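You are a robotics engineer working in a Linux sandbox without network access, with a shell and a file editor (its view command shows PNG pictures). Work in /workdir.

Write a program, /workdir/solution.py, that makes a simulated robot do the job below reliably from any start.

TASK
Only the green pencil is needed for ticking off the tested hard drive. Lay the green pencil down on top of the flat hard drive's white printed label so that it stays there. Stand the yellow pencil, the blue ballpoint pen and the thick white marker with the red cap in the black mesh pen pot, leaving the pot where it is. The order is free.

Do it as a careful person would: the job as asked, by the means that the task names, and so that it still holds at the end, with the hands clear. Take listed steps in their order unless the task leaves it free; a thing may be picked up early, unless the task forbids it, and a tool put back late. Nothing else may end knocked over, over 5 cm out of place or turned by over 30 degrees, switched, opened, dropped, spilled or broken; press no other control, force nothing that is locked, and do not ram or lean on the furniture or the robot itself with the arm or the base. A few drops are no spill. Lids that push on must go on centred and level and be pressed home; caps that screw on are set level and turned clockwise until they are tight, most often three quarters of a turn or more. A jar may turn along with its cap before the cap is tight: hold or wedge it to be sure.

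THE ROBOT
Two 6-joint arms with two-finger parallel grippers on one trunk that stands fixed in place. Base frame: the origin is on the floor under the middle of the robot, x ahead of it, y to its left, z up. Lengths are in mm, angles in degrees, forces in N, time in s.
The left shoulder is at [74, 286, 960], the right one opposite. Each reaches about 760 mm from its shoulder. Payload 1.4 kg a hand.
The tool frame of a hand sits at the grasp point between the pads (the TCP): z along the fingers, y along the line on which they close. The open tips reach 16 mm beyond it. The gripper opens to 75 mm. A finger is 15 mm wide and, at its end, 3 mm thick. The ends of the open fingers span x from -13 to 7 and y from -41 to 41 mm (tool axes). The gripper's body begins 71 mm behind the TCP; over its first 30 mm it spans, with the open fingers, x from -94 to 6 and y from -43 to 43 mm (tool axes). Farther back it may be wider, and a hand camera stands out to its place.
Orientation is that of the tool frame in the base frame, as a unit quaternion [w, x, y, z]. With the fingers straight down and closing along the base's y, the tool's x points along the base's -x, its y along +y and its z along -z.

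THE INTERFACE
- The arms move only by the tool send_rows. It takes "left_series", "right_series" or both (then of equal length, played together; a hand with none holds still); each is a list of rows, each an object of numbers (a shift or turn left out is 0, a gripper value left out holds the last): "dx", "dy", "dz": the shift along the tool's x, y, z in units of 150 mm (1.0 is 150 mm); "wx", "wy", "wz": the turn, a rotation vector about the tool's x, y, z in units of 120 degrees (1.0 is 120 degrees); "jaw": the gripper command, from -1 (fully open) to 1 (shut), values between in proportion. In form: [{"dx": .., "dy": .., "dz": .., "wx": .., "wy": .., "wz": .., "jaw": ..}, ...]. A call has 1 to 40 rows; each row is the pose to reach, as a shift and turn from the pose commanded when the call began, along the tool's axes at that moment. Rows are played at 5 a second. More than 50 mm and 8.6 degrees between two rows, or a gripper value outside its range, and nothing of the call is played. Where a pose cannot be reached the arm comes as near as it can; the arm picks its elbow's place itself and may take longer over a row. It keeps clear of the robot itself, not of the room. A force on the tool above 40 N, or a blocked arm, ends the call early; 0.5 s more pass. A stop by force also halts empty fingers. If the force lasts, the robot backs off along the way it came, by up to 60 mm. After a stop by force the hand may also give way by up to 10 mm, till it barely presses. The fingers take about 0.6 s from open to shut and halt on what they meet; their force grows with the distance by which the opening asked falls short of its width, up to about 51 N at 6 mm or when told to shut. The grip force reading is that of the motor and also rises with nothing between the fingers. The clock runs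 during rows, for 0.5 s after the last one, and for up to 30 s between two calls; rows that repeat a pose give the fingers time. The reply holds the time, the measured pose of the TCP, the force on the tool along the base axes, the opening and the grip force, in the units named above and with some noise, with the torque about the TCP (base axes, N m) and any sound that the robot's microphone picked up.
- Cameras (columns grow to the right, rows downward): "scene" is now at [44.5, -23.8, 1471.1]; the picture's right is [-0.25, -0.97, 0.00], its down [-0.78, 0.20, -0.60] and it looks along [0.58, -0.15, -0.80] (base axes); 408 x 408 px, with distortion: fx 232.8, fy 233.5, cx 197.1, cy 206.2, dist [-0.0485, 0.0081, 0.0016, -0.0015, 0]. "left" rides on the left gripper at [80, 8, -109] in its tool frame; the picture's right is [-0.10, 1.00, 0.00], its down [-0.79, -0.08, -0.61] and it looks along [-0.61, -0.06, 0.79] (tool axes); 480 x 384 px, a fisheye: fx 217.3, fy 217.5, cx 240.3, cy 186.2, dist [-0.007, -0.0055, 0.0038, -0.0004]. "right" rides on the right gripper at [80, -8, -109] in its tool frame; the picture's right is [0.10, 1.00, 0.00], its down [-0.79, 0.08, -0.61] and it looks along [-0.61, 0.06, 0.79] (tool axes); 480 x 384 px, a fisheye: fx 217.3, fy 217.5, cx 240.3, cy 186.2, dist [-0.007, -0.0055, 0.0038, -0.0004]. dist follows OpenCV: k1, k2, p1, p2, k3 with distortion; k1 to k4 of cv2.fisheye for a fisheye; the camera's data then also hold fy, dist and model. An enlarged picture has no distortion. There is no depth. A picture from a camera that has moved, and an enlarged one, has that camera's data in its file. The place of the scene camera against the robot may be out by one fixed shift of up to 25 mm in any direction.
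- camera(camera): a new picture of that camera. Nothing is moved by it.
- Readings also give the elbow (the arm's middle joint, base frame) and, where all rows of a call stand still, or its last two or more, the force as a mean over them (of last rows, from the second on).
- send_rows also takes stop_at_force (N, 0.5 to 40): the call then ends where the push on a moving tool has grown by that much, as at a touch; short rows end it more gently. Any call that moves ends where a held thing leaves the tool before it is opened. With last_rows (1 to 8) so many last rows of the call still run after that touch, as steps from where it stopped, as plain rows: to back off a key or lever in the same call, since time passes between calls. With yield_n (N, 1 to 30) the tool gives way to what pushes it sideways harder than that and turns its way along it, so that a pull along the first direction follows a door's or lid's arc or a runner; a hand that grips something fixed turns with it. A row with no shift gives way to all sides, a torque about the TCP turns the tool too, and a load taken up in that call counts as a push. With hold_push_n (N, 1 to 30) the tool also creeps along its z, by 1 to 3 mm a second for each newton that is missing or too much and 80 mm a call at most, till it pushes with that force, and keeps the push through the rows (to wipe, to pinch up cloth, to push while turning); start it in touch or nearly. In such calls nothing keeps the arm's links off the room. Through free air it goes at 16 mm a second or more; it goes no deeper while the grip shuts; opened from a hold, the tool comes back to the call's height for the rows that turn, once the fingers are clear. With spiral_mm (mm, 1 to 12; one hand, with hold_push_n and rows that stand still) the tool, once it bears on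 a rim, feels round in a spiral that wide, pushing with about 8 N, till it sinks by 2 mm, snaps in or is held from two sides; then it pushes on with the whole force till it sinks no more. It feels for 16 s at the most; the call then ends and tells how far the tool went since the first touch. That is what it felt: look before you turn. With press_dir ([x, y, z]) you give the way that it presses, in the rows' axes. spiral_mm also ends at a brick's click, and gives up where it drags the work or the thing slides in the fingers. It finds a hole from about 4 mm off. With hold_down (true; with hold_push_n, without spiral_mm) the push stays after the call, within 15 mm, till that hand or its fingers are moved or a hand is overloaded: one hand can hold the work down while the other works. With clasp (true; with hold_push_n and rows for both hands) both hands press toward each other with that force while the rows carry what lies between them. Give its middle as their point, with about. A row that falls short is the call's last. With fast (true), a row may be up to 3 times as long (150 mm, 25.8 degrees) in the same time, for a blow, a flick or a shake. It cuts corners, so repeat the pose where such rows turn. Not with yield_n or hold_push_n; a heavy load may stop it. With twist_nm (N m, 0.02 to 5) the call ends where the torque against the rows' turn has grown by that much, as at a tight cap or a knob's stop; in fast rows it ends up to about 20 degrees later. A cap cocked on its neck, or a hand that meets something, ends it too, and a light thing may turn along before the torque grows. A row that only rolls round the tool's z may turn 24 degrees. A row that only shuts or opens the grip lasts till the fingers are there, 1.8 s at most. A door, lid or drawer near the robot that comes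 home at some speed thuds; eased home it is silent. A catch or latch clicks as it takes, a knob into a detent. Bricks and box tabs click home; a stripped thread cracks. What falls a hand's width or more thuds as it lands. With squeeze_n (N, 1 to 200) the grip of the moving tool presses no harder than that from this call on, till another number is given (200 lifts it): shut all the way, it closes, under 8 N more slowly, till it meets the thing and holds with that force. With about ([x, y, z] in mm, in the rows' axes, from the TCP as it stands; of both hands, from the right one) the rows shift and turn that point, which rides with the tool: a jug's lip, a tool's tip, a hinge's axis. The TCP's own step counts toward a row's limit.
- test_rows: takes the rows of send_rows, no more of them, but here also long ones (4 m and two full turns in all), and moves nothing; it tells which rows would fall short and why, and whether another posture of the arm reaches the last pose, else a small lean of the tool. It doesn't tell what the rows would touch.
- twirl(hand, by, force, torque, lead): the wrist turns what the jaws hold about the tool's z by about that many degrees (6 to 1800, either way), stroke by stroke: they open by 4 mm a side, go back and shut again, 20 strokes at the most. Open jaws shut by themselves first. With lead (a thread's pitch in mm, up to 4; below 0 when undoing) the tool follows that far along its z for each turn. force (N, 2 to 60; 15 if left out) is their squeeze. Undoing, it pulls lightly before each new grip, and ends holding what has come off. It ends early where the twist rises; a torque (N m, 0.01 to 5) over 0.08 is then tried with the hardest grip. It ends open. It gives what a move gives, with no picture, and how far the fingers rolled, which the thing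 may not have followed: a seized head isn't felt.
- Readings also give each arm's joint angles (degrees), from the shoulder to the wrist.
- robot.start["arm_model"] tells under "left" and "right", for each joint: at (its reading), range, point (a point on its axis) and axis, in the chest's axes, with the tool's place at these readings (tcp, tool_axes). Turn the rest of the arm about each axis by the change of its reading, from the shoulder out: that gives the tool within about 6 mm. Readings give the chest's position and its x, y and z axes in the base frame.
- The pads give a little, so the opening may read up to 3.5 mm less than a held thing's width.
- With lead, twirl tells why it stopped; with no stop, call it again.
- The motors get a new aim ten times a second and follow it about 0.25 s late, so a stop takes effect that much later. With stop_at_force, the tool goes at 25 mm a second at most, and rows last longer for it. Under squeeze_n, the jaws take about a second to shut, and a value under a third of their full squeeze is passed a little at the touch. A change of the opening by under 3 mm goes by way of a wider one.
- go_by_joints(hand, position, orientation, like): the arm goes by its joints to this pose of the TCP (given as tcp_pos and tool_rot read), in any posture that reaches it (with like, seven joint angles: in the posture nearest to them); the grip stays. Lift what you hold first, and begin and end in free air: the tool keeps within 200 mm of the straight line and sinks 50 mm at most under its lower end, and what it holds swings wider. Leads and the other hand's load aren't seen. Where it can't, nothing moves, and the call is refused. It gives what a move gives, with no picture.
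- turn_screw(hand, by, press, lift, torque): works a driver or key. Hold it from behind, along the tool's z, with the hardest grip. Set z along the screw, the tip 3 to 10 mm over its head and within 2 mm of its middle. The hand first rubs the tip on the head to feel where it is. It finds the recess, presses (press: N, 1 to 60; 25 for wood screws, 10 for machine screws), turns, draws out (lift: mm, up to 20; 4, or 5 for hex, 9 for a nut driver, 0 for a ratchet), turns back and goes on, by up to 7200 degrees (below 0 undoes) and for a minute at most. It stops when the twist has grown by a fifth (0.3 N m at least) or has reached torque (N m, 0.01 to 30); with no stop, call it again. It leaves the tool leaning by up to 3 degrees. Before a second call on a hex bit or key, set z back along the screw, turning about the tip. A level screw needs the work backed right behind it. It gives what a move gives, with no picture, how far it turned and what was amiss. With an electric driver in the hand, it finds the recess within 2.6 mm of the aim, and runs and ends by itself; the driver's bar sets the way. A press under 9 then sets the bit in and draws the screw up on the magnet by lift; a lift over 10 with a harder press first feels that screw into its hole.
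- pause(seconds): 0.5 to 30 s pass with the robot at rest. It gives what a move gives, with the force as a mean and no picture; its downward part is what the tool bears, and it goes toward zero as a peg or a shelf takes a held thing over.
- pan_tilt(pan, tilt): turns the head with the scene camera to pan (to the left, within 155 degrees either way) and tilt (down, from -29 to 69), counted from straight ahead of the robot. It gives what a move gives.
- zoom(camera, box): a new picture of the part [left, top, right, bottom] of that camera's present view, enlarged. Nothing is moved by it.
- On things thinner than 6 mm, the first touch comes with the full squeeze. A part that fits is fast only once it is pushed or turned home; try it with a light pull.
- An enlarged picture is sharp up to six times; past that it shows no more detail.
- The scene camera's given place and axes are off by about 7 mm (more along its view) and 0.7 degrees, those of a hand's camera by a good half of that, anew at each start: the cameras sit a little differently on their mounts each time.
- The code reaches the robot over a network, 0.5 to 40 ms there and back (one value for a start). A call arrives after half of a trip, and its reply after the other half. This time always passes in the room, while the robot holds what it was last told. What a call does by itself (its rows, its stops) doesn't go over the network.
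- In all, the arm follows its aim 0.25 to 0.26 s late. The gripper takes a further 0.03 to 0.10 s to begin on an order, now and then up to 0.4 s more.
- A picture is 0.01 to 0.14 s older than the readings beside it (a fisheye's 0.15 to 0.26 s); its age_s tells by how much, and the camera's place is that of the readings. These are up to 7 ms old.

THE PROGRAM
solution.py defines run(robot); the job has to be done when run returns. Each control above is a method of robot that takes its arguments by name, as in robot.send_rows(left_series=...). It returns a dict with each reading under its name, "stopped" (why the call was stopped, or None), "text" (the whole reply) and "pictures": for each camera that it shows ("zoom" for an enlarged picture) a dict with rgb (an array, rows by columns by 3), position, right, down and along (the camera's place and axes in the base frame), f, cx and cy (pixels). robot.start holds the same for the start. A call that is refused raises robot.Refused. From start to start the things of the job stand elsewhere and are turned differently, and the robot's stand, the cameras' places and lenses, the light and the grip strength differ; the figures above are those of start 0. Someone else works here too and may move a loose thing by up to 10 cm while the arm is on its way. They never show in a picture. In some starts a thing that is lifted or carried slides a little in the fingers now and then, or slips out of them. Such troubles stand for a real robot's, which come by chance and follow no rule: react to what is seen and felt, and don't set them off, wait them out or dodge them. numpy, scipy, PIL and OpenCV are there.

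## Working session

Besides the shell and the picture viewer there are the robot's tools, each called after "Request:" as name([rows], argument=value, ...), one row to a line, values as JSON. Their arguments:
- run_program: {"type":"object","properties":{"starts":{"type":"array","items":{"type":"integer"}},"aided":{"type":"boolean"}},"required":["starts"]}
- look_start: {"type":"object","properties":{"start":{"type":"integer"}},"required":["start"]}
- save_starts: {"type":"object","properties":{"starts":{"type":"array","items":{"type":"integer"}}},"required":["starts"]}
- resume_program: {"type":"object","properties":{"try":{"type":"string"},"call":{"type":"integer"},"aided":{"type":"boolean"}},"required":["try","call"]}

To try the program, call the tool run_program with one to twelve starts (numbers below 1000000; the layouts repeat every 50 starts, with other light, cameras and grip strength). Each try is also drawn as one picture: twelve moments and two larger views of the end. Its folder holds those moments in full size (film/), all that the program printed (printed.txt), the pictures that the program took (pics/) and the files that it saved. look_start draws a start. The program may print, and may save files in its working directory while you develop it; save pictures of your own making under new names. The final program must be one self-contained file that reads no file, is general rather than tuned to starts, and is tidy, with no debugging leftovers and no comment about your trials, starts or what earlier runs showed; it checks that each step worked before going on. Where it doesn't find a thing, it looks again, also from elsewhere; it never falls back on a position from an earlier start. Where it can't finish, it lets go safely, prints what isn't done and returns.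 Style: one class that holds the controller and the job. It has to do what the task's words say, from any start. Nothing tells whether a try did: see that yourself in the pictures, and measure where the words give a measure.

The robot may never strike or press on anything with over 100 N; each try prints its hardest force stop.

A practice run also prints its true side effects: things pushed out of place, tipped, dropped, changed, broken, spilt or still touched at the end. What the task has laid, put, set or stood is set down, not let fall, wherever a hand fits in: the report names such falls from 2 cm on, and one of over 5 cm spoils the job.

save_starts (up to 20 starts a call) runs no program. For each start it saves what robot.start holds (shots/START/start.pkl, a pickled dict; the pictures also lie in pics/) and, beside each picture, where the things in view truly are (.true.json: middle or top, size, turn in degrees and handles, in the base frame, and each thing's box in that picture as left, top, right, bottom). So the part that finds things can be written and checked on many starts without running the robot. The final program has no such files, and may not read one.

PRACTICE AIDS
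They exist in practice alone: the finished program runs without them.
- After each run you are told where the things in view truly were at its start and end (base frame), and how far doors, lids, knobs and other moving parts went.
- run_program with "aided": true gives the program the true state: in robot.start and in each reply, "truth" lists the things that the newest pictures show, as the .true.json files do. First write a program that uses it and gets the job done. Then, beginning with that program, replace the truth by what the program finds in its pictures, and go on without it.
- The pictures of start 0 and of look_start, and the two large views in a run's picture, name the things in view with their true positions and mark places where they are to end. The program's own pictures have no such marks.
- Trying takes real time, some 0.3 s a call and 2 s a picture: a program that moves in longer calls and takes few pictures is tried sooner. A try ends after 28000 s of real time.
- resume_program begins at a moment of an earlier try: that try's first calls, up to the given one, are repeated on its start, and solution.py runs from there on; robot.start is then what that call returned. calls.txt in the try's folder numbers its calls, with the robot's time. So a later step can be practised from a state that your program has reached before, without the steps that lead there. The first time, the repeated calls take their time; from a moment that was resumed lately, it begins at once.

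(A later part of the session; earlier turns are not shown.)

```bash
cd /workdir && cat src/50_job.py
```

```text
class PenTidier:
    """The controller and the job. Poses are (TCP, tool axes) in the map's frame, unless said to be as read."""

    def __init__(self, robot):
        self.robot, self.now = robot, robot.start
        self.aim = {hand: self.reading(hand) for hand in OTHER}
        self.error = {hand: (np.zeros(3), np.eye(3)) for hand in OTHER}
        self.mount = {hand: np.zeros(3) for hand in OTHER}
        self.held = dict.fromkeys(OTHER)
        self.placed = set()
        self.scene, self.scene_lift, self.map, self.bench, self.edge = None, 0.0, None, None, None
        self.pot, self.label, self.clutter = None, None, np.zeros((0, 3))
        self.lying, self.standing = {}, {}
        self.shifts = dict.fromkeys(PENS, 0)
        self.random = np.random.default_rng(0)

    # ------------------------------------------------------------ where the arms are

    def reading(self, hand):
        w, x, y, z = self.now[hand + "_tool_rot"]
        return np.array(self.now[hand + "_tcp_pos"], float), Rotation.from_quat([x, y, z, w]).as_matrix()

    def pose(self, hand):
        (tcp, axes), (shift, spin) = self.reading(hand), self.error[hand]
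        return tcp + shift, spin @ axes

    def as_read(self, hand, tcp, axes):
        shift, spin = self.error[hand]
        return tcp - shift, spin.T @ axes

    def opening(self, hand):
        return self.now[hand + "_gripper_width"]

    def reach_cost(self, hand, tcp, axes):
        return 4 * shortfall(inverse(hand, *self.as_read(hand, tcp, axes))[1], 12, 2.5)

    def body(self, hand, tcp, axes, balls):
        """Centres and radii of the balls of a hand and its arm."""
        q, _ = inverse(hand, *self.as_read(hand, tcp, axes))
        elbow, knuckle, wrist, yaw_axis = forward(hand, q)[2]
        arm = [wrist, wrist - 45 * yaw_axis] + [knuckle + k * (elbow - knuckle) for k in np.linspace(0, 1, 5)]
        centres = [tcp[..., None, :] + apply(axes[..., None, :, :], balls[:, :3]),
                   np.stack(arm, -2) + self.error[hand][0]]
        return np.concatenate(centres, -2), np.concatenate([balls[:, 3], ARM_BALLS])

    def obstacles(self, hand, but=(), other_poses=()):
        """What a hand has to keep clear of, but for the things named; the other arm counts where it is and will be."""
        other = OTHER[hand]
        groups = [(self.clutter, 6.0)]
        for pose in [self.pose(other), *other_poses]:
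            centres, radii = self.body(other, *pose, hand_balls(self.opening(other), self.held[other]))
            groups += [(centres[radii < 30], 35.0), (centres[radii >= 30], 60.0)]
        groups += [(pen_axis(kind, pen, 3), PENS[kind]["radius"])
                   for kind, pen in {**self.lying, **self.standing}.items() if kind not in but]
        if self.pot is not None:
            angle, height = combinations(np.arange(0, 360, 6), np.arange(0, POT_RIM - BENCH_Z - 1, 6))
            groups.append((self.pot + 39 * level(angle) + height[:, None] * UP, 3.0))
        if self.label is not None and "drive" not in but:
            groups.append((drive_points(self.label, DRIVE_TOP - 3), 3.0))
        radii = sorted({radius for points, radius in groups if len(points)})
        return [(cKDTree(np.concatenate([points for points, r in groups if r == radius])), radius) for radius in radii]

    def clearance(self, hand, tcp, axes, balls, obstacles, landing=False):
        """The least gap between the arm and the obstacles or the bench, which the tips and the pen may land on."""
        centres, radii = self.body(hand, tcp, axes, balls)
        gaps = np.minimum(distance_to(obstacles, centres), centres[..., 2] - BENCH_Z + 50 * (landing & (radii < 12)))
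        return (gaps - radii).min(-1)

    # ------------------------------------------------------------ moving

    def send(self, hand, poses, opening=None, **options):
        """Plays poses as the motors read them."""
        jaw = {} if opening is None else {"jaw": float(1 - 2 * opening / FULL_OPENING)}
        for first in range(0, len(poses), 40):
            tcp, axes = self.aim[hand]
            steps = [np.concatenate([axes.T @ (p - tcp) / 150, rotvec(axes.T @ a) / 120]).tolist()
                     for p, a in poses[first:first + 40]]
            rows = [dict(zip(("dx", "dy", "dz", "wx", "wy", "wz"), step), **jaw) for step in steps]
            self.now = self.robot.send_rows(**{hand + "_series": rows}, **options)
            if self.now["stopped"]:
                self.aim[hand] = self.reading(hand)
                raise RuntimeError(self.now["stopped"])
            self.aim[hand] = poses[first:first + 40][-1]

    def set_opening(self, hand, opening):
        self.send(hand, [self.aim[hand]] * 3, opening, squeeze_n=SQUEEZE)

    def slide(self, hand, goal, step=12.0):
        """Goes straight to a pose, keeping the lead that the command has over the lagging arm."""
        aim, here, goal = self.aim[hand], self.reading(hand), self.as_read(hand, *goal)
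        end = aim[0] + goal[0] - here[0], goal[1] @ here[1].T @ aim[1]
        count = int(max(np.linalg.norm(end[0] - aim[0]) / step, np.linalg.norm(rotvec(end[1] @ aim[1].T)) / 3)) + 1
        self.send(hand, [between(aim, end, min(k / count, 1)) for k in range(1, count + 2)])

    def shift(self, hand, by, step=12.0):
        tcp, axes = self.pose(hand)
        self.slide(hand, (tcp + by, axes), step)

    def route(self, hand, goal):
        """Joint angles along a clear way to a pose: straight in the joints, or by one or two places between."""
        start, end = inverse(hand, *self.aim[hand])[0], inverse(hand, *self.as_read(hand, *goal))[0]
        balls, obstacles = hand_balls(self.opening(hand), self.held[hand]), self.obstacles(hand)
        shift, spin = self.error[hand]
        for count, spread in ((1, 0), (60, 10), (200, 25)):
            corners = start + np.array([0, 0.3, 0.7, 1])[:, None] * (end - start) + np.zeros((count, 4, 6))
            detour = self.random.normal(0, spread, (count, 1, 6)) + self.random.normal(0, spread / 2, (count, 2, 6))
            corners[:, 1:3] = (corners[:, 1:3] + detour - [0, spread / 2, 0, 0, 0, 0]).clip(*(JOINT_RANGE + [2, -2]).T)
            share = np.linspace(0, 1, 11)[:, None]
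            q = (corners[:, :-1, None] * (1 - share) + corners[:, 1:, None] * share).reshape(count, -1, 6)
            tcp, axes, _ = forward(hand, q)
            gaps = self.clearance(hand, tcp + shift, spin @ axes, balls, obstacles)
            from_ends = np.linalg.norm(tcp[:, :, None] - tcp[:1, None, [0, -1]], axis=-1)
            wanted = (gaps[:1, None, [0, -1]] - 3 + from_ends / 4).min(-1).clip(max=35)
            lack = (wanted - gaps).clip(0).max(-1) + (260 - tcp[..., 0]).clip(0).max(-1) * (self.map is not None)
            cost = 10 * lack + np.linalg.norm(np.diff(corners, axis=1), axis=-1).sum(-1)
            if self.held[hand] is not None:
                cost += 2 * (self.edge[0] + 30 - tcp[..., 0]).clip(0).mean(-1)
            if lack[cost.argmin()] < (12 if spread == 25 else 3):
                return corners[cost.argmin()]
        raise RuntimeError(f"no clear way for the {hand} arm")

    def travel(self, hand, goal, opening=None):
        corners = self.route(hand, goal)
        way = np.concatenate([np.linspace(a, b, 120) for a, b in zip(corners, corners[1:])])
        tcp, axes, _ = forward(hand, ndimage.uniform_filter1d(np.pad(way, ((20, 20), (0, 0)), "edge"), 31, axis=0))
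        turns = np.linalg.norm(rotvec(axes[1:] @ axes[:-1].transpose(0, 2, 1)), axis=1)
        pace = 1.0 if self.held[hand] is None else 0.75
        rows = np.cumsum(np.maximum(np.linalg.norm(np.diff(tcp, axis=0), axis=1) / 38, turns / 6.8) / pace)
        share = np.linspace(0, 1, int(rows[-1] * 1.15) + 3)[1:]
        picks = np.searchsorted(rows, rows[-1] * (0.75 * share + 0.25 * share ** 2 * (3 - 2 * share)))
        picks = [*np.minimum(picks + 1, len(tcp) - 1), -1]
        self.send(hand, [(tcp[i], axes[i]) for i in picks], opening)

    def park(self, hand):
        """Raises a hand out of the scene camera's view of the bench, with its fingertips before the wall."""
        side = np.sign(ARM_BASE[hand][1])
        (shift, spin), tcp = self.error[hand], np.array([470, 450 * side, 1170])
        if np.linalg.norm(self.reading(hand)[0] - tcp) > 30:
            opening = FULL_OPENING if self.held[hand] is None else None
            self.travel(hand, (tcp + shift, spin @ tool_axes(np.array(15 * side), np.array(100))), opening)

    def come_down(self, hand, goal, up, heights):
        """Goes to the given heights over a pose in turn."""
        for height in heights:
            self.slide(hand, (goal[0] + height * up, goal[1]))
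            if (self.pose(hand)[0] - goal[0]) @ up > height + 12:
                raise RuntimeError(f"something is in the way of the {hand} hand")

    def touch_down(self, hand, goal, up):
        """Goes on down in small steps till the hand stays behind, which is where it bears lightly on something."""
        while (self.pose(hand)[0] - goal[0]) @ up > -14:
            before = self.pose(hand)[0]
            self.shift(hand, -3 * up)
            if (before - self.pose(hand)[0]) @ up < 1.5:
                return
        raise RuntimeError(f"the {hand} hand met nothing to set down on")

    # ------------------------------------------------------------ looking

    def scene_view(self, box):
        view = as_view(self.robot.zoom(camera="scene", box=[float(v) for v in box])["pictures"]["zoom"])
        return dict(view, position=view["position"] + self.scene_lift * UP)

    def hand_view(self, hand, box=None):
        if box is None:
            view = as_view(self.robot.camera(camera=hand)["pictures"][hand])
        else:
            view = as_view(self.robot.zoom(camera=hand, box=[float(v) for v in box])["pictures"]["zoom"])
        return dict(view, position=view["position"] + view["axes"] @ self.mount[hand])

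    def on_map(self, hand, view):
        shift, spin = self.error[hand]
        return moved(view, self.reading(hand)[0], np.concatenate([rotvec(spin), shift]))

    def measure_mount(self, hand):
        """Finds where the hand's camera truly sits from where it shows the fingertips."""
        view, (tcp, axes) = self.hand_view(hand, [155, 85, 325, 255]), self.reading(hand)
        tips = tcp + (TIP_CORNER + [0, self.opening(hand) / 2, 0]) * [[1, -1, 1], [1, 1, 1]] @ axes.T
        pixels = [finger_tip(view, guess) for guess in project(view, tips)]
        if all(pixel is not None for pixel in pixels):
            self.mount[hand] = least_squares(
                lambda x: (project(dict(view, position=view["position"] + view["axes"] @ x), tips) - pixels).ravel(),
                np.zeros(3), bounds=(-16, 16)).x

    def look(self, hand):
        """A picture of the hand's camera, fitted to the map by the bench's grain, which tells where the hand is."""
        raw, tcp = self.hand_view(hand), self.reading(hand)[0]
        hidden = own_hand_mask(raw, *self.reading(hand), self.opening(hand))
        for doubt in (16, 90) if hand in self.placed else (90,):
            change = register(self.on_map(hand, raw), hidden, self.bench, self.pose(hand)[0], doubt)
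            if change is not None:
                shift, spin = self.error[hand]
                self.error[hand] = shift + change[3:], turn(change[:3]) @ spin
                self.placed.add(hand)
                return dict(self.on_map(hand, raw), hidden=hidden)
        raise RuntimeError(f"the {hand} hand's picture does not fit the map")

    def survey(self):
        """Maps the bench with the arms out of view and finds the things on it."""
        for hand in sorted(OTHER, key=lambda hand: -self.pose(hand)[0][2]):
            self.park(hand)
        self.now = self.robot.pan_tilt(pan=0, tilt=52)
        scene = as_view(self.robot.camera(camera="scene")["pictures"]["scene"])
        self.scene = dict(scene, position=scene["position"] + self.scene_lift * UP)
        tiles = [self.scene_view(box) for box in tile_boxes(self.scene)]
        if self.map is None:
            for hand in OTHER:
                self.measure_mount(hand)
            self.scene_lift = (scene["position"][2] - BENCH_Z) * (1 / map_scale(top_view(tiles)) - 1)
            for view in [self.scene, *tiles]:
                view["position"] = view["position"] + self.scene_lift * UP
        self.map = top_view(tiles)
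        self.bench = grain(log_grey(self.map), self.map["rgb"].max(-1) > 0)
        self.edge = find_front_edge(self.map)
        self.note_pot([self.map])
        self.label = find_label(self.map)
        self.lying = {}
        for kind in (*FOR_THE_POT, "green"):
            self.note_lying_pen(self.map, kind)
        self.clutter = find_clutter(self.map, self.outlines(), self.edge)

    def outlines(self):
        """For each known thing, points that span it."""
        outlines = [np.concatenate([pen_axis(kind, pen, 40) + PENS[kind]["radius"] * level(angle)
                                    for angle in range(0, 360, 45)])
                    for kind, pen in {**self.lying, **self.standing}.items()]
        if self.pot is not None:
            outlines.append(self.pot_space(146))
        if self.label is not None:
            outlines.append(np.concatenate([drive_points(self.label, z) for z in (BENCH_Z, DRIVE_TOP)]))
        return outlines

    def pot_space(self, height):
        angle, z = combinations(np.arange(0, 360, 20), (0, height))
        return self.pot + POT_OUTSIDE * level(angle) + z[:, None] * UP

    def note_pot(self, views):
        """Finds the pot; the pens in it go along if it has been moved."""
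        pot, score = find_pot(views)
        if score < 0.33:
            return False
        for pen in self.standing.values():
            pen["centre"] = pen["centre"] + pot - self.pot
        self.pot = pot
        return True

    def note_lying_pen(self, view, kind):
        pen = None if kind in self.standing else find_lying_pen(view, kind)
        if pen is None:
            return
        if self.pot is not None and np.linalg.norm((pen_axis(kind, pen) - self.pot)[:, :2], axis=1).min() < POT_INSIDE:
            return
        if self.label is not None:
            eye = view["position"]
            raised = on_plane(eye, pen["centre"] - eye, DRIVE_TOP + PENS[kind]["radius"])
            if (np.abs(on_label(self.label, raised)) < DRIVE_SIZE / 2).all():
                pen = settle_lying_pen(view, kind, raised, bearing(pen["direction"]))
        self.lying[kind] = pen

    def watch(self, hand, points, other_poses=()):
        """Brings a hand to where its camera shows the points from the side, past the other hand."""
        middle = points.mean(0) * [1, 1, 0]
        azimuth, distance, height, tilt = combinations(
            np.arange(-150, 151, 15), np.arange(120, 441, 40), (1000, 1040, 1080, 1120), np.arange(10, 61, 10))
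        tcp, axes = middle - distance[:, None] * level(azimuth) + height[:, None] * UP, tool_axes(azimuth, tilt)
        rays = np.einsum("nji,nkj->nki", axes, points - tcp[:, None]) - CAMERA_AT
< truncated lines 269-310 >
....reshape(-1, 3)).reshape(
            *rolls.shape, 3) @ -UP)
        cost = np.maximum(self.reach_cost(grip["hand"], tcp, axes), self.reach_cost(grip["hand"], tcp + 75 * UP, axes))
        return tcp, axes, cost + (rolls[..., 0] / (3.5 + PENS[grip["kind"]]["radius"])) ** 2

    def best_landing(self, grip, centres, directions, extra, rolls, obstacles):
        """The best of the ways to have the gripped pen lie at one of the poses: (cost, tool pose, which pose)."""
        tcp, axes, cost = self.landing_costs(grip, centres, directions, rolls)
        cost = cost + np.reshape(extra, (-1, 1))
        best = np.unravel_index(np.argsort(cost, axis=None)[:min(40, max(np.isfinite(cost).sum(), 1))], cost.shape)
        tcp, axes, cost = tcp[best], axes[best], cost[best]
        balls = hand_balls(2 * PENS[grip["kind"]]["radius"] + 16)
        gaps = [self.clearance(grip["hand"], tcp + rise * UP, axes, balls, obstacles, True) for rise in (0, 35, 70)]
        cost = cost + 8 * shortfall(np.min(gaps, 0), 16, 0)
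        i = cost.argmin()
        return cost[i], (tcp[i], axes[i]), best[0][i]

    def best_pick(self, grip, obstacles):
        pen = self.lying[grip["kind"]]
        return self.best_landing(grip, pen["centre"][None], pen["direction"][None], grip["cost"],
                                 (0, -4, 4, -8, 8, -12, 12, -16, 16), obstacles)[:2]

    def best_insertion(self, grip, obstacles, stay=False):
        """The best way to stand the gripped pen in the pot: (cost, tool pose, the pen's way up, its rise to hover)."""
        hand, pen = grip["hand"], PENS[grip["kind"]]
        angle, out, lean = combinations(np.arange(0, 360, 20), (-8, 0, 8, 15, 21), (3, 8, 14))
        feet = self.pot + out[:, None] * level(angle) + (POT_FLOOR - BENCH_Z) * UP
        ups = unit(UP + np.tan(np.radians(lean))[:, None] * level(angle))
        gap = distance_to(obstacles, feet[:, None] + ups[:, None] * np.arange(5, 170, 7)[:, None]).min(-1)
        slot_cost = 7 * shortfall(gap - pen["radius"], 13, 1) + (21 - out) / 25
        slots = np.argsort(slot_cost)[:70]
        slot, azimuth = combinations(slots, np.arange(-130, 131, 10))
        slot = slot.astype(int)
        up = ups[slot]
        tcp, axes = holding_poses(grip, feet[slot] + up * pen["length"] / 2, -grip["end"] * up, level(azimuth))
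        tops = [pen_axis(*item)[:, 2].max() for item in self.standing.items()]
        rise = (max([POT_RIM + 48, *tops]) + 12 - POT_FLOOR) / up[:, 2]
        cost = slot_cost[slot] + np.maximum(self.reach_cost(hand, tcp, axes),
                                            self.reach_cost(hand, tcp + (rise[:, None] + 20) * up, axes))
        ahead = unit((self.pot - self.scene["position"]) * [1, 1, 0])
        to_come = sum(kind not in self.standing for kind in FOR_THE_POT if kind not in (grip["kind"], "yellow"))
        beyond = ((feet[slot] + 120 * up - self.pot) * level(azimuth)).sum(-1)
        cost += 2 * (level(azimuth) @ ahead).clip(0) ** 12 + to_come * (40 - beyond) / 25
        if stay:
            here = self.pose(hand)
            cost += np.linalg.norm(rotvec(axes @ here[1].T), axis=1) / 10
            cost += np.linalg.norm(tcp + rise[:, None] * up - here[0], axis=1) / 15
        best = np.argsort(cost)[:min(600, max(np.isfinite(cost).sum(), 1))]
        balls = hand_balls(2 * pen["radius"] + 8)
        gaps = [self.clearance(hand, tcp[best] + k * up[best], axes[best], balls, obstacles) for k in (0, 22)]
        cost = cost[best] + 16 * shortfall(np.min(gaps, 0), 12, -5)
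        i = best[cost.argmin()]
        return cost.min(), (tcp[i], axes[i]), up[i], rise[i]

    def label_spots(self, hand):
        """Ways for the pencil to lie across the label's middle: centres, directions and costs."""
        headings = self.label["heading"] + np.arange(0, 360, 7.5)
        centres = np.tile(self.label["centre"] + PENS["green"]["radius"] * UP, (len(headings), 1))
        ends = centres[:, None] + level(headings)[:, None] * np.array([-86, -74, -62, 62, 74, 86])[:, None]
        gap = distance_to(self.obstacles(hand, ("green", "drive")), ends + 6 * UP).min(-1)
        aslant = np.sin(np.radians(headings - self.label["heading"])) ** 2
        return centres, level(headings), 6 * shortfall(gap, 16, 4) + aslant

    def free_spots(self, hand, kind):
        """Ways for a pen to lie on bare bench: centres, directions and costs."""
        x, y, heading = combinations(np.arange(30, 200, 30), np.arange(-420, 421, 35), np.arange(0, 360, 20))
        centres = np.stack([x + self.edge[0] + self.edge[1] * y, y, np.full(len(x), BENCH_Z + PENS[kind]["radius"])], 1)
        line = centres[:, None] + level(heading)[:, None] * np.linspace(-0.5, 0.5, 9)[:, None] * PENS[kind]["length"]
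        inside = (line[..., 0] - self.edge[0] - self.edge[1] * line[..., 1]).min(-1)
        cost = 4 * shortfall(distance_to(self.obstacles(hand, [kind]), line).min(-1), 70, 22)
        cost += 3 * shortfall(inside, 50, 8)
        free = np.isfinite(cost)
        return centres[free], level(heading[free]), cost[free]

    def plan(self, kind):
        """The grip for the pen and, if no good one does the job from where it lies, spots to lay it on first."""
        pen = PENS[kind]
        middle = [(pen["length"] / 2, 1), (pen["length"] / 2, -1)]
        obstacles = {hand: self.obstacles(hand, [kind]) for hand in OTHER}
        if kind == "green":
            spots = {hand: self.label_spots(hand) for hand in OTHER}
            choices = list(grips(kind, middle))
        else:
            choices = list(grips(kind, zip(pen["grips"], (1, -1))))

        @cache
        def onward(i):
            grip, hand = choices[i], choices[i]["hand"]
            if kind == "green":
                return self.best_landing(grip, *spots[hand], LAYING_ROLLS, self.obstacles(hand, (kind, "drive")))[0]
            return self.best_insertion(grip, obstacles[hand])[0] + (2 if (kind, grip["end"]) == ("blue", -1) else 0)

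        picks = [self.best_pick(grip, obstacles[grip["hand"]])[0] for grip in choices]
        cost, i = min((pick + (onward(i) if np.isfinite(pick) else 0), i) for i, pick in enumerate(picks))
        options = [(cost, choices[i], None)]
        effort = 4 + 4 * self.shifts[kind]
        if cost > effort + 3:
            centres, directions, extra = self.free_spots("left", kind)
            extra = extra + np.min([self.landing_costs(grip, centres, directions, [0])[2][:, 0] + grip["cost"]
                                    + onward(i) for i, grip in enumerate(choices)], 0)
            for grip in grips(kind, product(pen["length"] * np.array([0.2, 0.5, 0.8]), (1, -1))):
                cost = self.best_pick(grip, obstacles[grip["hand"]])[0]
                if np.isfinite(cost):
                    cost += self.best_landing(grip, centres, directions, extra, (0, -6, 6), obstacles[grip["hand"]])[0]
                    options.append((cost + effort, grip, (centres, directions, extra)))
        cost, grip, spots = min(options, key=lambda option: option[0])
        if not np.isfinite(cost):
            raise RuntimeError(f"no way to reach the {pen['name']}")
        return grip, spots

    # ------------------------------------------------------------ handling

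    def holds(self, hand):
        grip = self.held[hand]
        return grip is not None and -4.5 < self.opening(hand) - 2 * PENS[grip["kind"]]["radius"] < 5

    def check_hold(self, hand):
        if not self.holds(hand):
            raise RuntimeError(f"the {hand} hand does not hold the pen")

    def pick(self, grip):
        hand, kind = grip["hand"], grip["kind"]
        obstacles = self.obstacles(hand, [kind])
        tcp, axes = self.best_pick(grip, obstacles)[1]
        self.travel(hand, (tcp + 75 * UP, axes), FULL_OPENING)
        self.come_down(hand, (tcp, axes), UP, [50])
        view, pen = self.look(hand), self.lying[kind]
        seen = settle_lying_pen(view, kind, pen["centre"], bearing(pen["direction"]))
        if seen["score"] < 0.4 or np.linalg.norm(seen["centre"] - pen["centre"]) > 9:
            raise RuntimeError(f"the {PENS[kind]['name']} is not where it was")
        cost, goal = self.best_pick(grip, obstacles)
        if not np.isfinite(cost):
            raise RuntimeError(f"the {PENS[kind]['name']} is out of this grip's reach")
        self.set_opening(hand, 2 * PENS[kind]["radius"] + 16)
        self.come_down(hand, goal, UP, [28, 14, 5])
        self.touch_down(hand, goal, UP)
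        self.set_opening(hand, 0)
        slip = (goal[0] - self.pose(hand)[0]) @ pen["direction"]
        self.held[hand] = dict(grip, centre=grip["centre"] + slip * grip["direction"])
        del self.lying[kind]
        self.check_hold(hand)
        self.shift(hand, 85 * UP)
        self.check_hold(hand)

    def let_go(self, hand, up, rise):
        self.set_opening(hand, self.opening(hand) + 9)
        self.held[hand] = None
        self.shift(hand, rise * up)

    def lay(self, hand, spots, check=None):
        """Lays the held pen on the best of the spots; check may renew them from a look close over them."""
        grip = self.held[hand]
        for _ in range(4):
            cost, goal, _ = self.best_landing(grip, *spots, LAYING_ROLLS, self.obstacles(hand, ["drive"] if check else ()))
            if not np.isfinite(cost):
                break
            self.travel(hand, (goal[0] + 75 * UP, goal[1]))
            self.come_down(hand, goal, UP, [50])
            view = self.look(hand)
            if check is not None and not check(view):
                spots = self.label_spots(hand)
                continue
            self.come_down(hand, goal, UP, [28, 14, 5])
            self.touch_down(hand, goal, UP)
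            self.check_hold(hand)
            return self.let_go(hand, UP, 85)
        raise RuntimeError(f"no place to lay the {PENS[grip['kind']]['name']}")

    def label_stays(self, view):
        """Whether the view shows the label where it was; if not, finds it anew."""
        seen = settle_label(view, self.label["centre"], self.label["heading"])
        if seen["score"] > 0.15 and np.linalg.norm(seen["centre"] - self.label["centre"]) < 5:
            return True
        self.survey()
        if self.label is None:
            raise RuntimeError("the label is not in sight")
        return False

    def insert(self, hand):
        """Stands the held pen in the pot while the other hand watches."""
        kind, watcher = self.held[hand]["kind"], OTHER[hand]
        watchers = {}
        for attempt in range(6):
            cost, goal, up, rise = self.best_insertion(self.held[hand], self.obstacles(hand), stay=attempt > 0)
            if not np.isfinite(cost):
                break
            hover, (tcp, axes) = (goal[0] + rise * up, goal[1]), self.pose(hand)
            if watchers and np.linalg.norm(hover[0] - tcp) < 14 and np.linalg.norm(rotvec(hover[1] @ axes.T)) < 9:
                self.come_down(hand, goal, up, [rise - 8, 120, 95, 70, 45, 20, 6])
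                self.touch_down(hand, goal, up)
                self.check_hold(hand)
                self.let_go(hand, up, rise / 2)
                self.park(hand)
                views = self.close_views(watchers, self.pot_space(175))
                self.note_pot(views)
                return self.note_pot_pens(views, {kind, *self.standing})
            self.travel(hand, (hover[0] + 20 * up, hover[1]))
            self.come_down(hand, goal, up, [rise])
            space = np.concatenate([self.pot_space(100), self.pose(hand)[0] + 25 * np.array([UP, -UP])])
            watchers = watchers or {watcher: self.watch(watcher, space, [goal])}
            views = self.close_views(watchers, space)
            self.note_pot(views)
            self.note_held_pen(hand, views)
        raise RuntimeError(f"no way to stand the {PENS[kind]['name']} in the pot")

    def note_held_pen(self, hand, views):
        """Corrects the hand's place and the pen's place in it by what the views show."""
        grip, (tcp, axes) = self.held[hand], self.pose(hand)
        self.check_hold(hand)
        point = tcp + axes @ grip["point"]
        guess = dict(centre=tcp + axes @ grip["centre"], direction=axes @ grip["direction"])
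        pen = find_held_pen(views, grip["kind"], guess, point, axes)
        if pen["score"] < 0.25:
            raise RuntimeError(f"the {PENS[grip['kind']]['name']} does not show in the hand")
        aside = pen["centre"] - point - (pen["centre"] - point) @ pen["direction"] * pen["direction"]
        self.error[hand] = self.error[hand][0] + aside, self.error[hand][1]
        self.held[hand] = dict(grip, centre=axes.T @ (pen["centre"] - tcp - aside), direction=axes.T @ pen["direction"])

    # ------------------------------------------------------------ the job

    def undone(self):
        kinds = [kind for kind in FOR_THE_POT if kind not in self.standing]
        pencil = self.lying.get("green")
        if None in (pencil, self.label) or (np.abs(on_label(self.label, pencil["centre"])) > LABEL_SIZE / 2 - 12).any():
            kinds.append("green")
        return kinds

    def handle(self, kind):
        if kind not in self.lying or (self.label if kind == "green" else self.pot) is None:
            raise RuntimeError(f"the {PENS[kind]['name']} or its place is not in sight")
        grip, spots = self.plan(kind)
        hand = grip["hand"]
        self.pick(grip)
        if spots is not None:
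            self.shifts[kind] += 1
            self.lay(hand, spots)
        elif kind == "green":
            self.lay(hand, self.label_spots(hand), self.label_stays)
        else:
            self.insert(hand)

    def recover(self):
        """Takes the hands up out of the way and puts down what they still hold."""
        for hand in OTHER:
            if self.held[hand] is not None and not self.holds(hand):
                self.held[hand] = None
                self.set_opening(hand, 24)
            if self.pose(hand)[0][2] < 960:
                self.shift(hand, 80 * UP)
        for hand in OTHER:
            if self.held[hand] is not None:
                self.park(OTHER[hand])
                self.lay(hand, self.free_spots(hand, self.held[hand]["kind"]))

    def work(self):
        self.survey()
        self.inspect_pot(OTHER, ("red", "black"))
        for hand in OTHER:
            self.park(hand)
        failures = dict.fromkeys(PENS, 0)
        for _ in range(16):
            kinds = [kind for kind in self.undone() if failures[kind] < 4]
            if not kinds:
                break
            try:
                self.handle(kinds[0])
            except RuntimeError as trouble:
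                print("Trying again:", trouble)
                failures[kinds[0]] += 1
                self.recover()
            self.survey()
        print("Not done: " + ", ".join(PENS[kind]["name"] for kind in self.undone()) if self.undone() else "Done.")


def run(robot):
    PenTidier(robot).work()
```

```bash
cd /workdir && sed -n 262,315p src/50_job.py && cat dev/hooks.py && cat dev/t_black.py dev/lib.py dev/mk_potset.py dev/trace.py dev/t_plan.py && ls runs
```

```text
    def watch(self, hand, points, other_poses=()):
        """Brings a hand to where its camera shows the points from the side, past the other hand."""
        middle = points.mean(0) * [1, 1, 0]
        azimuth, distance, height, tilt = combinations(
            np.arange(-150, 151, 15), np.arange(120, 441, 40), (1000, 1040, 1080, 1120), np.arange(10, 61, 10))
        tcp, axes = middle - distance[:, None] * level(azimuth) + height[:, None] * UP, tool_axes(azimuth, tilt)
        rays = np.einsum("nji,nkj->nki", axes, points - tcp[:, None]) - CAMERA_AT
        rise = np.degrees(np.arctan2(-rays[..., 0], rays[..., 2]))
        cost = self.reach_cost(hand, tcp, axes) + np.linalg.norm(rays, axis=-1).mean(-1) / 70
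        cost += 3 * shortfall(rise.min(-1), 14, -4) + 3 * shortfall(-rise.max(-1), -46, -60)
        cost += 3 * (level(azimuth) @ unit(middle - self.scene["position"] * [1, 1, 0])) ** 4
        for _, other_axes in other_poses:
            cost += 6 * (level(azimuth) @ level(bearing(other_axes[:, 2]))).clip(0) ** 8
        best = np.argsort(cost)[:250]
        gaps = self.clearance(hand, tcp[best], axes[best], hand_balls(FULL_OPENING),
                              self.obstacles(hand, other_poses=other_poses))
        cost = cost[best] + 5 * shortfall(gaps, 60, 25)
        if not np.isfinite(cost.min()):
            raise RuntimeError(f"the {hand} hand has no place to look from")
        self.travel(hand, (tcp[best[cost.argmin()]], axes[best[cost.argmin()]]), FULL_OPENING)
        return self.look(hand)

    def close_views(self, watchers, points):
        """Enlarged views of the points from the scene camera and from the watching hands' views."""
        views = [self.scene_view(zoom_box(self.scene, points))]
        return views + [self.on_map(hand, self.hand_view(hand, zoom_box(view, points)))
                        for hand, view in watchers.items()]

    def note_pot_pens(self, views, kinds):
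        """Finds which of these pens stand in the pot, and how."""
        self.standing = {}
        for kind in ("marker", "yellow", "blue", "red", "black"):
            if kind in kinds:
                pen = find_standing_pen(views, kind, self.pot, self.standing)
                if pen["score"] > 0.25:
                    self.standing[kind] = pen

    def inspect_pot(self, hands, kinds):
        space = self.pot_space(175)
        views = self.close_views({hand: self.watch(hand, space) for hand in hands}, space)
        self.note_pot(views)
        self.note_pot_pens(views, {*kinds, *self.standing})

    # ------------------------------------------------------------ planning

    def landing_costs(self, grip, centres, directions, rolls):
        """For each pose of a lying pen and each roll about it: the tool's pose and the cost of reaching it."""
        directions, rolls = np.broadcast_arrays(directions[:, None], np.array(rolls, float)[:, None])
        tcp, axes = holding_poses(grip, centres[:, None], directions, turn((directions * rolls).reshape(-1, 3)).reshape(
            *rolls.shape, 3) @ -UP)
        cost = np.maximum(self.reach_cost(grip["hand"], tcp, axes), self.reach_cost(grip["hand"], tcp + 75 * UP, axes))
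        return tcp, axes, cost + (rolls[..., 0] / (3.5 + PENS[grip["kind"]]["radius"])) ** 2

    def best_landing(self, grip, centres, directions, extra, rolls, obstacles):


# ---- development hooks (not part of the final program)
import pickle, time, traceback
np.set_printoptions(precision=1, suppress=True, linewidth=200)
LOG = []; REC = []; CNT = [0]
def log(*a): LOG.append(f'[{len(REC)}] ' + ' '.join(str(x) for x in a))
class Recorder:
    def __init__(s, robot): s._r = robot; s.start = robot.start; s.Refused = robot.Refused; s.truth = robot.start.get('truth', [])
    def __getattr__(s, n):
        def f(**kw):
            r = getattr(s._r, n)(**kw); REC.append((n, kw, r)); s.truth = r.get('truth', s.truth)
            if r.get('stopped'): log('STOP', r['stopped'][:200])
            for l in r.get('text', '').split('\n'):
                if 'sound' in l or 'heard' in l: log('SOUND', l[:150])
            return r
        return f
def near_truth(j, name, p):
    T = [t for t in j.robot.truth if t['name'] == name and 'centre' in t]
    return min(T, key=lambda t: np.linalg.norm(np.array(t['centre']) - p)) if T else None
NAME = dict(marker='marker pen', blue='pen', red='pen', black='pen', yellow='pencil', green='pencil')
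def rel_err(j, kind, pen):
    pot = near_truth(j, 'pen pot', j.pot)
    if pot is None: return ''
    off = np.array(pot['centre']) - j.pot - 49 * UP; t = near_truth(j, NAME[kind], pen['centre'] + off)
    return '' if t is None else f"err {pen['centre'] + off - t['centre']} tt{t['tilt']}"
def draw(j, views, pens, tag):
    ims = []
    for v in views:
        im = (255 * (v['rgb'].clip(0, 255) / 255.) ** .7).astype(np.uint8)[:, :, ::-1].copy()
        for k, p in pens.items():
            for q in project(v, pen_axis(k, p, 12)): cv2.circle(im, tuple(np.clip(q, -999, 999).astype(int).tolist()), 1, (255, 0, 255), -1)
        if j.pot is not None:
            for r, z in POT_RINGS:
                for q in project(v, j.pot * [1, 1, 0] + z * UP + r * level(np.arange(0, 360, 20.))): cv2.circle(im, tuple(np.clip(q, -999, 999).astype(int).tolist()), 1, (0, 255, 255), -1)
        ims.append(cv2.resize(im, (int(im.shape[1] * 408 / im.shape[0]), 408)))
    CNT[0] += 1; cv2.imwrite(f'dbg_{len(REC):03d}_{tag}.jpg', np.hstack(ims))
def hook(name, after):
    f = getattr(PenTidier, name)
    def g(s, *a, **k):
        t0 = time.process_time(); r = f(s, *a, **k); after(s, r, time.process_time() - t0, *a, **k); return r
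    setattr(PenTidier, name, g)
def fhook(name, after):
    f = globals()[name]
    def g(*a, **k):
        r = f(*a, **k); after(r, *a, **k); return r
    globals()[name] = g
PREV = {}
def h_look(s, r, dt, hand):
    e = np.r_[s.error[hand][0], rotvec(s.error[hand][1])]; log('look', hand, e, 'd', e - PREV.get(hand, e)); PREV[hand] = e
    draw(s, [r], s.lying, 'look')
hook('look', h_look)
hook('survey', lambda s, r, dt: log('survey', f'lift {s.scene_lift:.0f} pot', s.pot, 'label', s.label and round(s.label['score'], 2), {k: round(float(p['score']), 2) for k, p in s.lying.items()}, f'{dt:.0f}s'))
hook('measure_mount', lambda s, r, dt, hand: log('mount', hand, s.mount[hand]))
hook('plan', lambda s, r, dt, kind: log('PLAN', kind, r[0]['hand'], r[0]['end'], 'pitch', np.degrees(np.arcsin(r[0]['direction'][2] * r[0]['end'])).round(), 'restage' if r[1] else '', f'{dt:.0f}s'))
hook('touch_down', lambda s, r, dt, hand, goal, up: log('touch', s.pose(hand)[0] - goal[0], rotvec(s.pose(hand)[1] @ goal[1].T), 'F', s.now[hand + '_force']))
hook('set_opening', lambda s, r, dt, hand, o: o == 0 and log('grip', s.opening(hand), s.now[hand + '_grip_force']))
def h_pens(s, r, dt, views, kinds):
    log('standing', '; '.join(f"{k} {p['score']:.2f} {np.degrees(np.arccos(abs(p['direction'][2]))):.0f}deg {rel_err(s, k, p)}" for k, p in s.standing.items()), 'MISSING' if set(kinds) - set(s.standing) else '', set(kinds) - set(s.standing) or '')
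    draw(s, views, s.standing, 'pot')
hook('note_pot_pens', h_pens)
J = []
def h_held(r, views, kind, *a):
    log('held', kind, f"{r['score']:.2f}", r['change'], rel_err(J[0], kind, r)); draw(J[0], views, {kind: r}, 'held')
fhook('find_held_pen', h_held)
fhook('find_pot', lambda r, views: log('  pot', r[0][:2], f'{r[1]:.2f}'))
_settle = settle_lying_pen
def h_settle(r, view, kind, centre, heading):
    if 'hidden' in view: log('  seen', kind, f"{r['score']:.2f}", r['centre'] - centre, f"{bearing(r['direction']) - heading:.1f}")
fhook('settle_lying_pen', h_settle)
fhook('settle_label', lambda r, view, centre, heading: 'hidden' in view and log('  seen label', f"{r['score']:.2f}", r['centre'] - centre))
def h_ins(s, r, dt, grip, obstacles, stay=False):
    if s.held[grip['hand']] is not None:
        gap = s.clearance(grip['hand'], *r[1], hand_balls(2 * PENS[grip['kind']]['radius'] + 8), obstacles)
        log('  insertion', f'cost {r[0]:.1f} gap {gap:.0f} az {bearing(r[1][1][:, 2]):.0f} tilt {np.degrees(np.arccos(-r[1][1][2, 2])):.0f} rise {r[3]:.0f}')
hook('best_insertion', h_ins)
_print = print
def print(*a):
    log('PRINT', *a); _print(f'[{len(REC)}]', *[str(x)[:110] for x in a])
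def run(robot):
    j = PenTidier(Recorder(robot)); J.append(j)
    try: j.work()
    except Exception:
        log(traceback.format_exc()); _print(traceback.format_exc()[-600:])
    open('log.txt', 'w').write('\n'.join(LOG) + '\n')
    pickle.dump((robot.start, REC), open('rec.pkl', 'wb'))
exec(open('dev/lib.py').read())
P=pickle.load(open('dev/potset.pkl','rb'))
for s,d in P.items():
  o=[]
  for sel in([0,1,2],[0,1],[0,2]):
    V=[d['views'][i] for i in sel if i<len(d['views'])]; t0=time.time()
    red=find_standing_pen(V,'red',d['pot'],{}); b=find_standing_pen(V,'black',d['pot'],{'red':red}); t=d['true']['black']
    c,u=t['centre'],t['direction']; e=np.array([[1,0,0],[0,1,0.]])
    x,best=climb(lambda x:pen_score(V,'black',c+x[...,:2]@e,unit(u+x[...,2:]@e)),np.zeros(4),[1.5,1.5,.02,.02],rounds=3)
    o.append(f"red {red['score']:.2f} {np.linalg.norm(red['centre']-d['true']['red']['centre']):.0f} blk {b['score']:.2f} {np.linalg.norm(b['centre']-c):.0f} true {best:.2f}")
  print(s,' | '.join(o),round(time.time()-t0,1))
import glob,pickle,sys,time,os
for f in sorted(glob.glob('/workdir/src/*.py')): exec(compile(open(f).read(),f,'exec'))
np.set_printoptions(precision=1,suppress=True,linewidth=200)
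STARTS=[1,2,5,8,14,15,19,24,27,28]
def rd(r,h):
    w,x,y,z=r[h+'_tool_rot']; return np.array(r[h+'_tcp_pos']),Rotation.from_quat([x,y,z,w]).as_matrix()
def truths(k):
    T={}
    for r in k.values():
        for t in r.get('truth',[]):
            if 'centre' in t: T[(t['name'],tuple(t['centre']))]=t
    T=list(T.values()); o={}
    pc=sorted([t for t in T if t['name']=='pencil'],key=lambda t:t['centre'][1]); o['green'],o['yellow']=pc[0],pc[-1]
    for t in T:
        if t['name']=='pen' and t['centre'][2]<800:o['blue']=t
        if t['name']=='pen' and t['tilt']==83:o['red']=t
        if t['name']=='pen' and t['tilt']==91:o['black']=t
        if t['name']=='marker pen':o['marker']=t
        if t['name']=='pen pot':o['pot']=t
        if t['name']=='hard drive':o['drive']=t
    return o
gam=lambda i,g=0.6:(255*(np.clip(i,0,255)/255.)**g).astype(np.uint8)[:,:,::-1].copy()
exec(open('dev/lib.py').read())
S=pickle.load(open('dev/survey.pkl','rb')); out={}
for s in STARTS:
    k=pickle.load(open(f'runs/007_start{s}/keep.pkl','rb')); T=S[s]['T']
    tv=top_view([as_view(k[n]['pictures']['zoom']) for n in k if n.startswith('tile')]); bench=grain(log_grey(tv),tv['rgb'].max(-1)>0)
    views=[as_view(k['pot']['pictures']['zoom'])]
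    for h in('left','right'):
        if 'view'+h not in k: continue
        v=as_view(k['view'+h]['pictures'][h]); p,R=rd(k['pose'+h],h)
        c=register(v,own_hand_mask(v,p,R,75),bench,p,90)
        if c is not None: views.append(moved(as_view(k['zview'+h]['pictures']['zoom']),p,c))
    pot,sc=find_pot(views); print(s,len(views),round(sc,2),[find_pot([v])[0][:2]-pot[:2] for v in views])
    tr={}
    for n in('red','black'):
        d=np.array(T[n]['centre'])-T['pot']['centre']; tr[n]=dict(centre=pot+49*UP+d,direction=-unit(UP+0.125*unit(d*[1,1,0])))
    out[s]=dict(views=views,pot=pot,true=tr)
pickle.dump(out,open('dev/potset.pkl','wb'))
exec(open('dev/lib.py').read())
start,REC=pickle.load(open(f'runs/{sys.argv[1]}/rec.pkl','rb')); a,b=int(sys.argv[2]),int(sys.argv[3])
aim={h:rd(start,h) for h in OTHER}
for i,(n,kw,r) in enumerate(REC,1):
    if n=='send_rows':
        h='left' if 'left_series' in kw else 'right'; row=kw[h+'_series'][-1]; p,R=aim[h]
        d=R@np.array([row[k] for k in('dx','dy','dz')])*150; aim[h]=(p+d,R@turn(np.array([row[k] for k in('wx','wy','wz')])*120))
        if r['stopped']: aim[h]=rd(r,h)
        if a<=i<=b: print(i,h[0],len(kw[h+'_series']),'cmd',d,'at',rd(r,h)[0],'lag',rd(r,h)[0]-aim[h][0],'dq',inverse(h,*rd(r,h))[0]-inverse(h,*aim[h])[0],'F',r[h+'_force'],'w',r[h+'_gripper_width'],r['stopped'] or '')
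    elif a<=i<=b and len(sys.argv)>4:
        print(i,n,[(t['name'],t['centre'],t['tilt']) for t in r.get('truth',[]) if 'centre' in t and t['centre'][2]>800 and 'pen' in t['name']])
exec(open('dev/lib.py').read())
def make(s):
    r=pickle.load(open(f'shots/{s}/start.pkl','rb'))
    import json
    T=truths({i:dict(truth=(lambda j: j if isinstance(j,list) else j.get('things',j.get('truth')))(json.load(open(f)))) for i,f in enumerate(glob.glob(f'shots/{s}/pics/*.true.json'))})
    class R: start=r
    j=PenTidier(R()); j.now=dict(r)
    for h,sg in(('left',1),('right',-1)):
        x,y,z,w=Rotation.from_matrix(tool_axes(np.array(15*sg),np.array(100))).as_quat(); j.now[h+'_tcp_pos']=[470,450*sg,1170]; j.now[h+'_tool_rot']=[w,x,y,z]; j.aim[h]=j.reading(h)
    j.scene=dict(position=np.array([45,0,1470.])); j.map=1
    j.pot=np.array(T['pot']['centre'])*[1,1,0]+760*UP
    j.lying={k:dict(centre=np.array(T[k]['centre']),direction=level(np.array(T[k]['yaw']))) for k in('marker','blue','yellow','green')}
    for k in('red','black'):
        c=np.array(T[k]['centre']); j.standing[k]=dict(centre=c,direction=-unit(UP+0.12*unit((c-j.pot)*[1,1,0])))
    j.label=dict(centre=np.array(T['drive']['centre'])*[1,1,0]+DRIVE_TOP*UP,heading=T['drive']['yaw'])
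    e=min(p['centre'][0] for p in j.lying.values()); j.edge=(340+50*((e-360)//50 if e<460 else 2),0.)
    return j
if __name__=='__main__':
  for s in map(int,sys.argv[1:]):
    j=make(s); o=[]; t0=time.time()
    for kind in('blue','marker','yellow','green'):
        txt=kind[0]+':'
        for it in range(3):
            try: g,spots=j.plan(kind)
            except RuntimeError as e: txt+=' FAIL'; break
            h=g['hand']; ob=j.obstacles(h,[kind]); pc,pp=j.best_pick(g,ob); al=np.degrees(np.arcsin(g['direction'][2]*g['end']))
            txt+=f" {h[0]}{g['end']:+d} a{al:.0f} p{pc:.1f}"
            if spots is not None:
                c,pose,i=j.best_landing(g,*spots,LAYING_ROLLS,ob); j.lying[kind]=dict(centre=spots[0][i],direction=spots[1][i]); j.shifts[kind]+=1; txt+=' >>'; continue
            if kind=='green': txt+=f" l{j.best_landing(g,*j.label_spots(h),LAYING_ROLLS,j.obstacles(h,[kind,'drive']))[0]:.1f}"; break
            c,(p,R),up,rise=j.best_insertion(g,ob); gap=j.clearance(h,p,R,hand_balls(2*PENS[kind]['radius']+8),ob)
            txt+=f" i{c:.1f} gap{gap:.0f} az{bearing(R[:,2]):.0f}"
            cen=p+R@g['centre']; foot=cen-up*PENS[kind]['length']/2; out=unit(up*[1,1,0]); top=j.pot+98*UP+out*(37-PENS[kind]['radius']); u=unit(top-foot)
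            j.standing[kind]=dict(centre=foot+u*PENS[kind]['length']/2,direction=u); del j.lying[kind]; break
        o.append(txt)
    print(s,' | '.join(o),round(time.time()-t0),flush=True)
002_start1
004_start0
005_start11
005_start4
006_start11
006_start4
007_start1
007_start14
007_start15
007_start19
007_start2
007_start24
007_start27
007_start28
007_start5
007_start8
008_start0
009_start8
```

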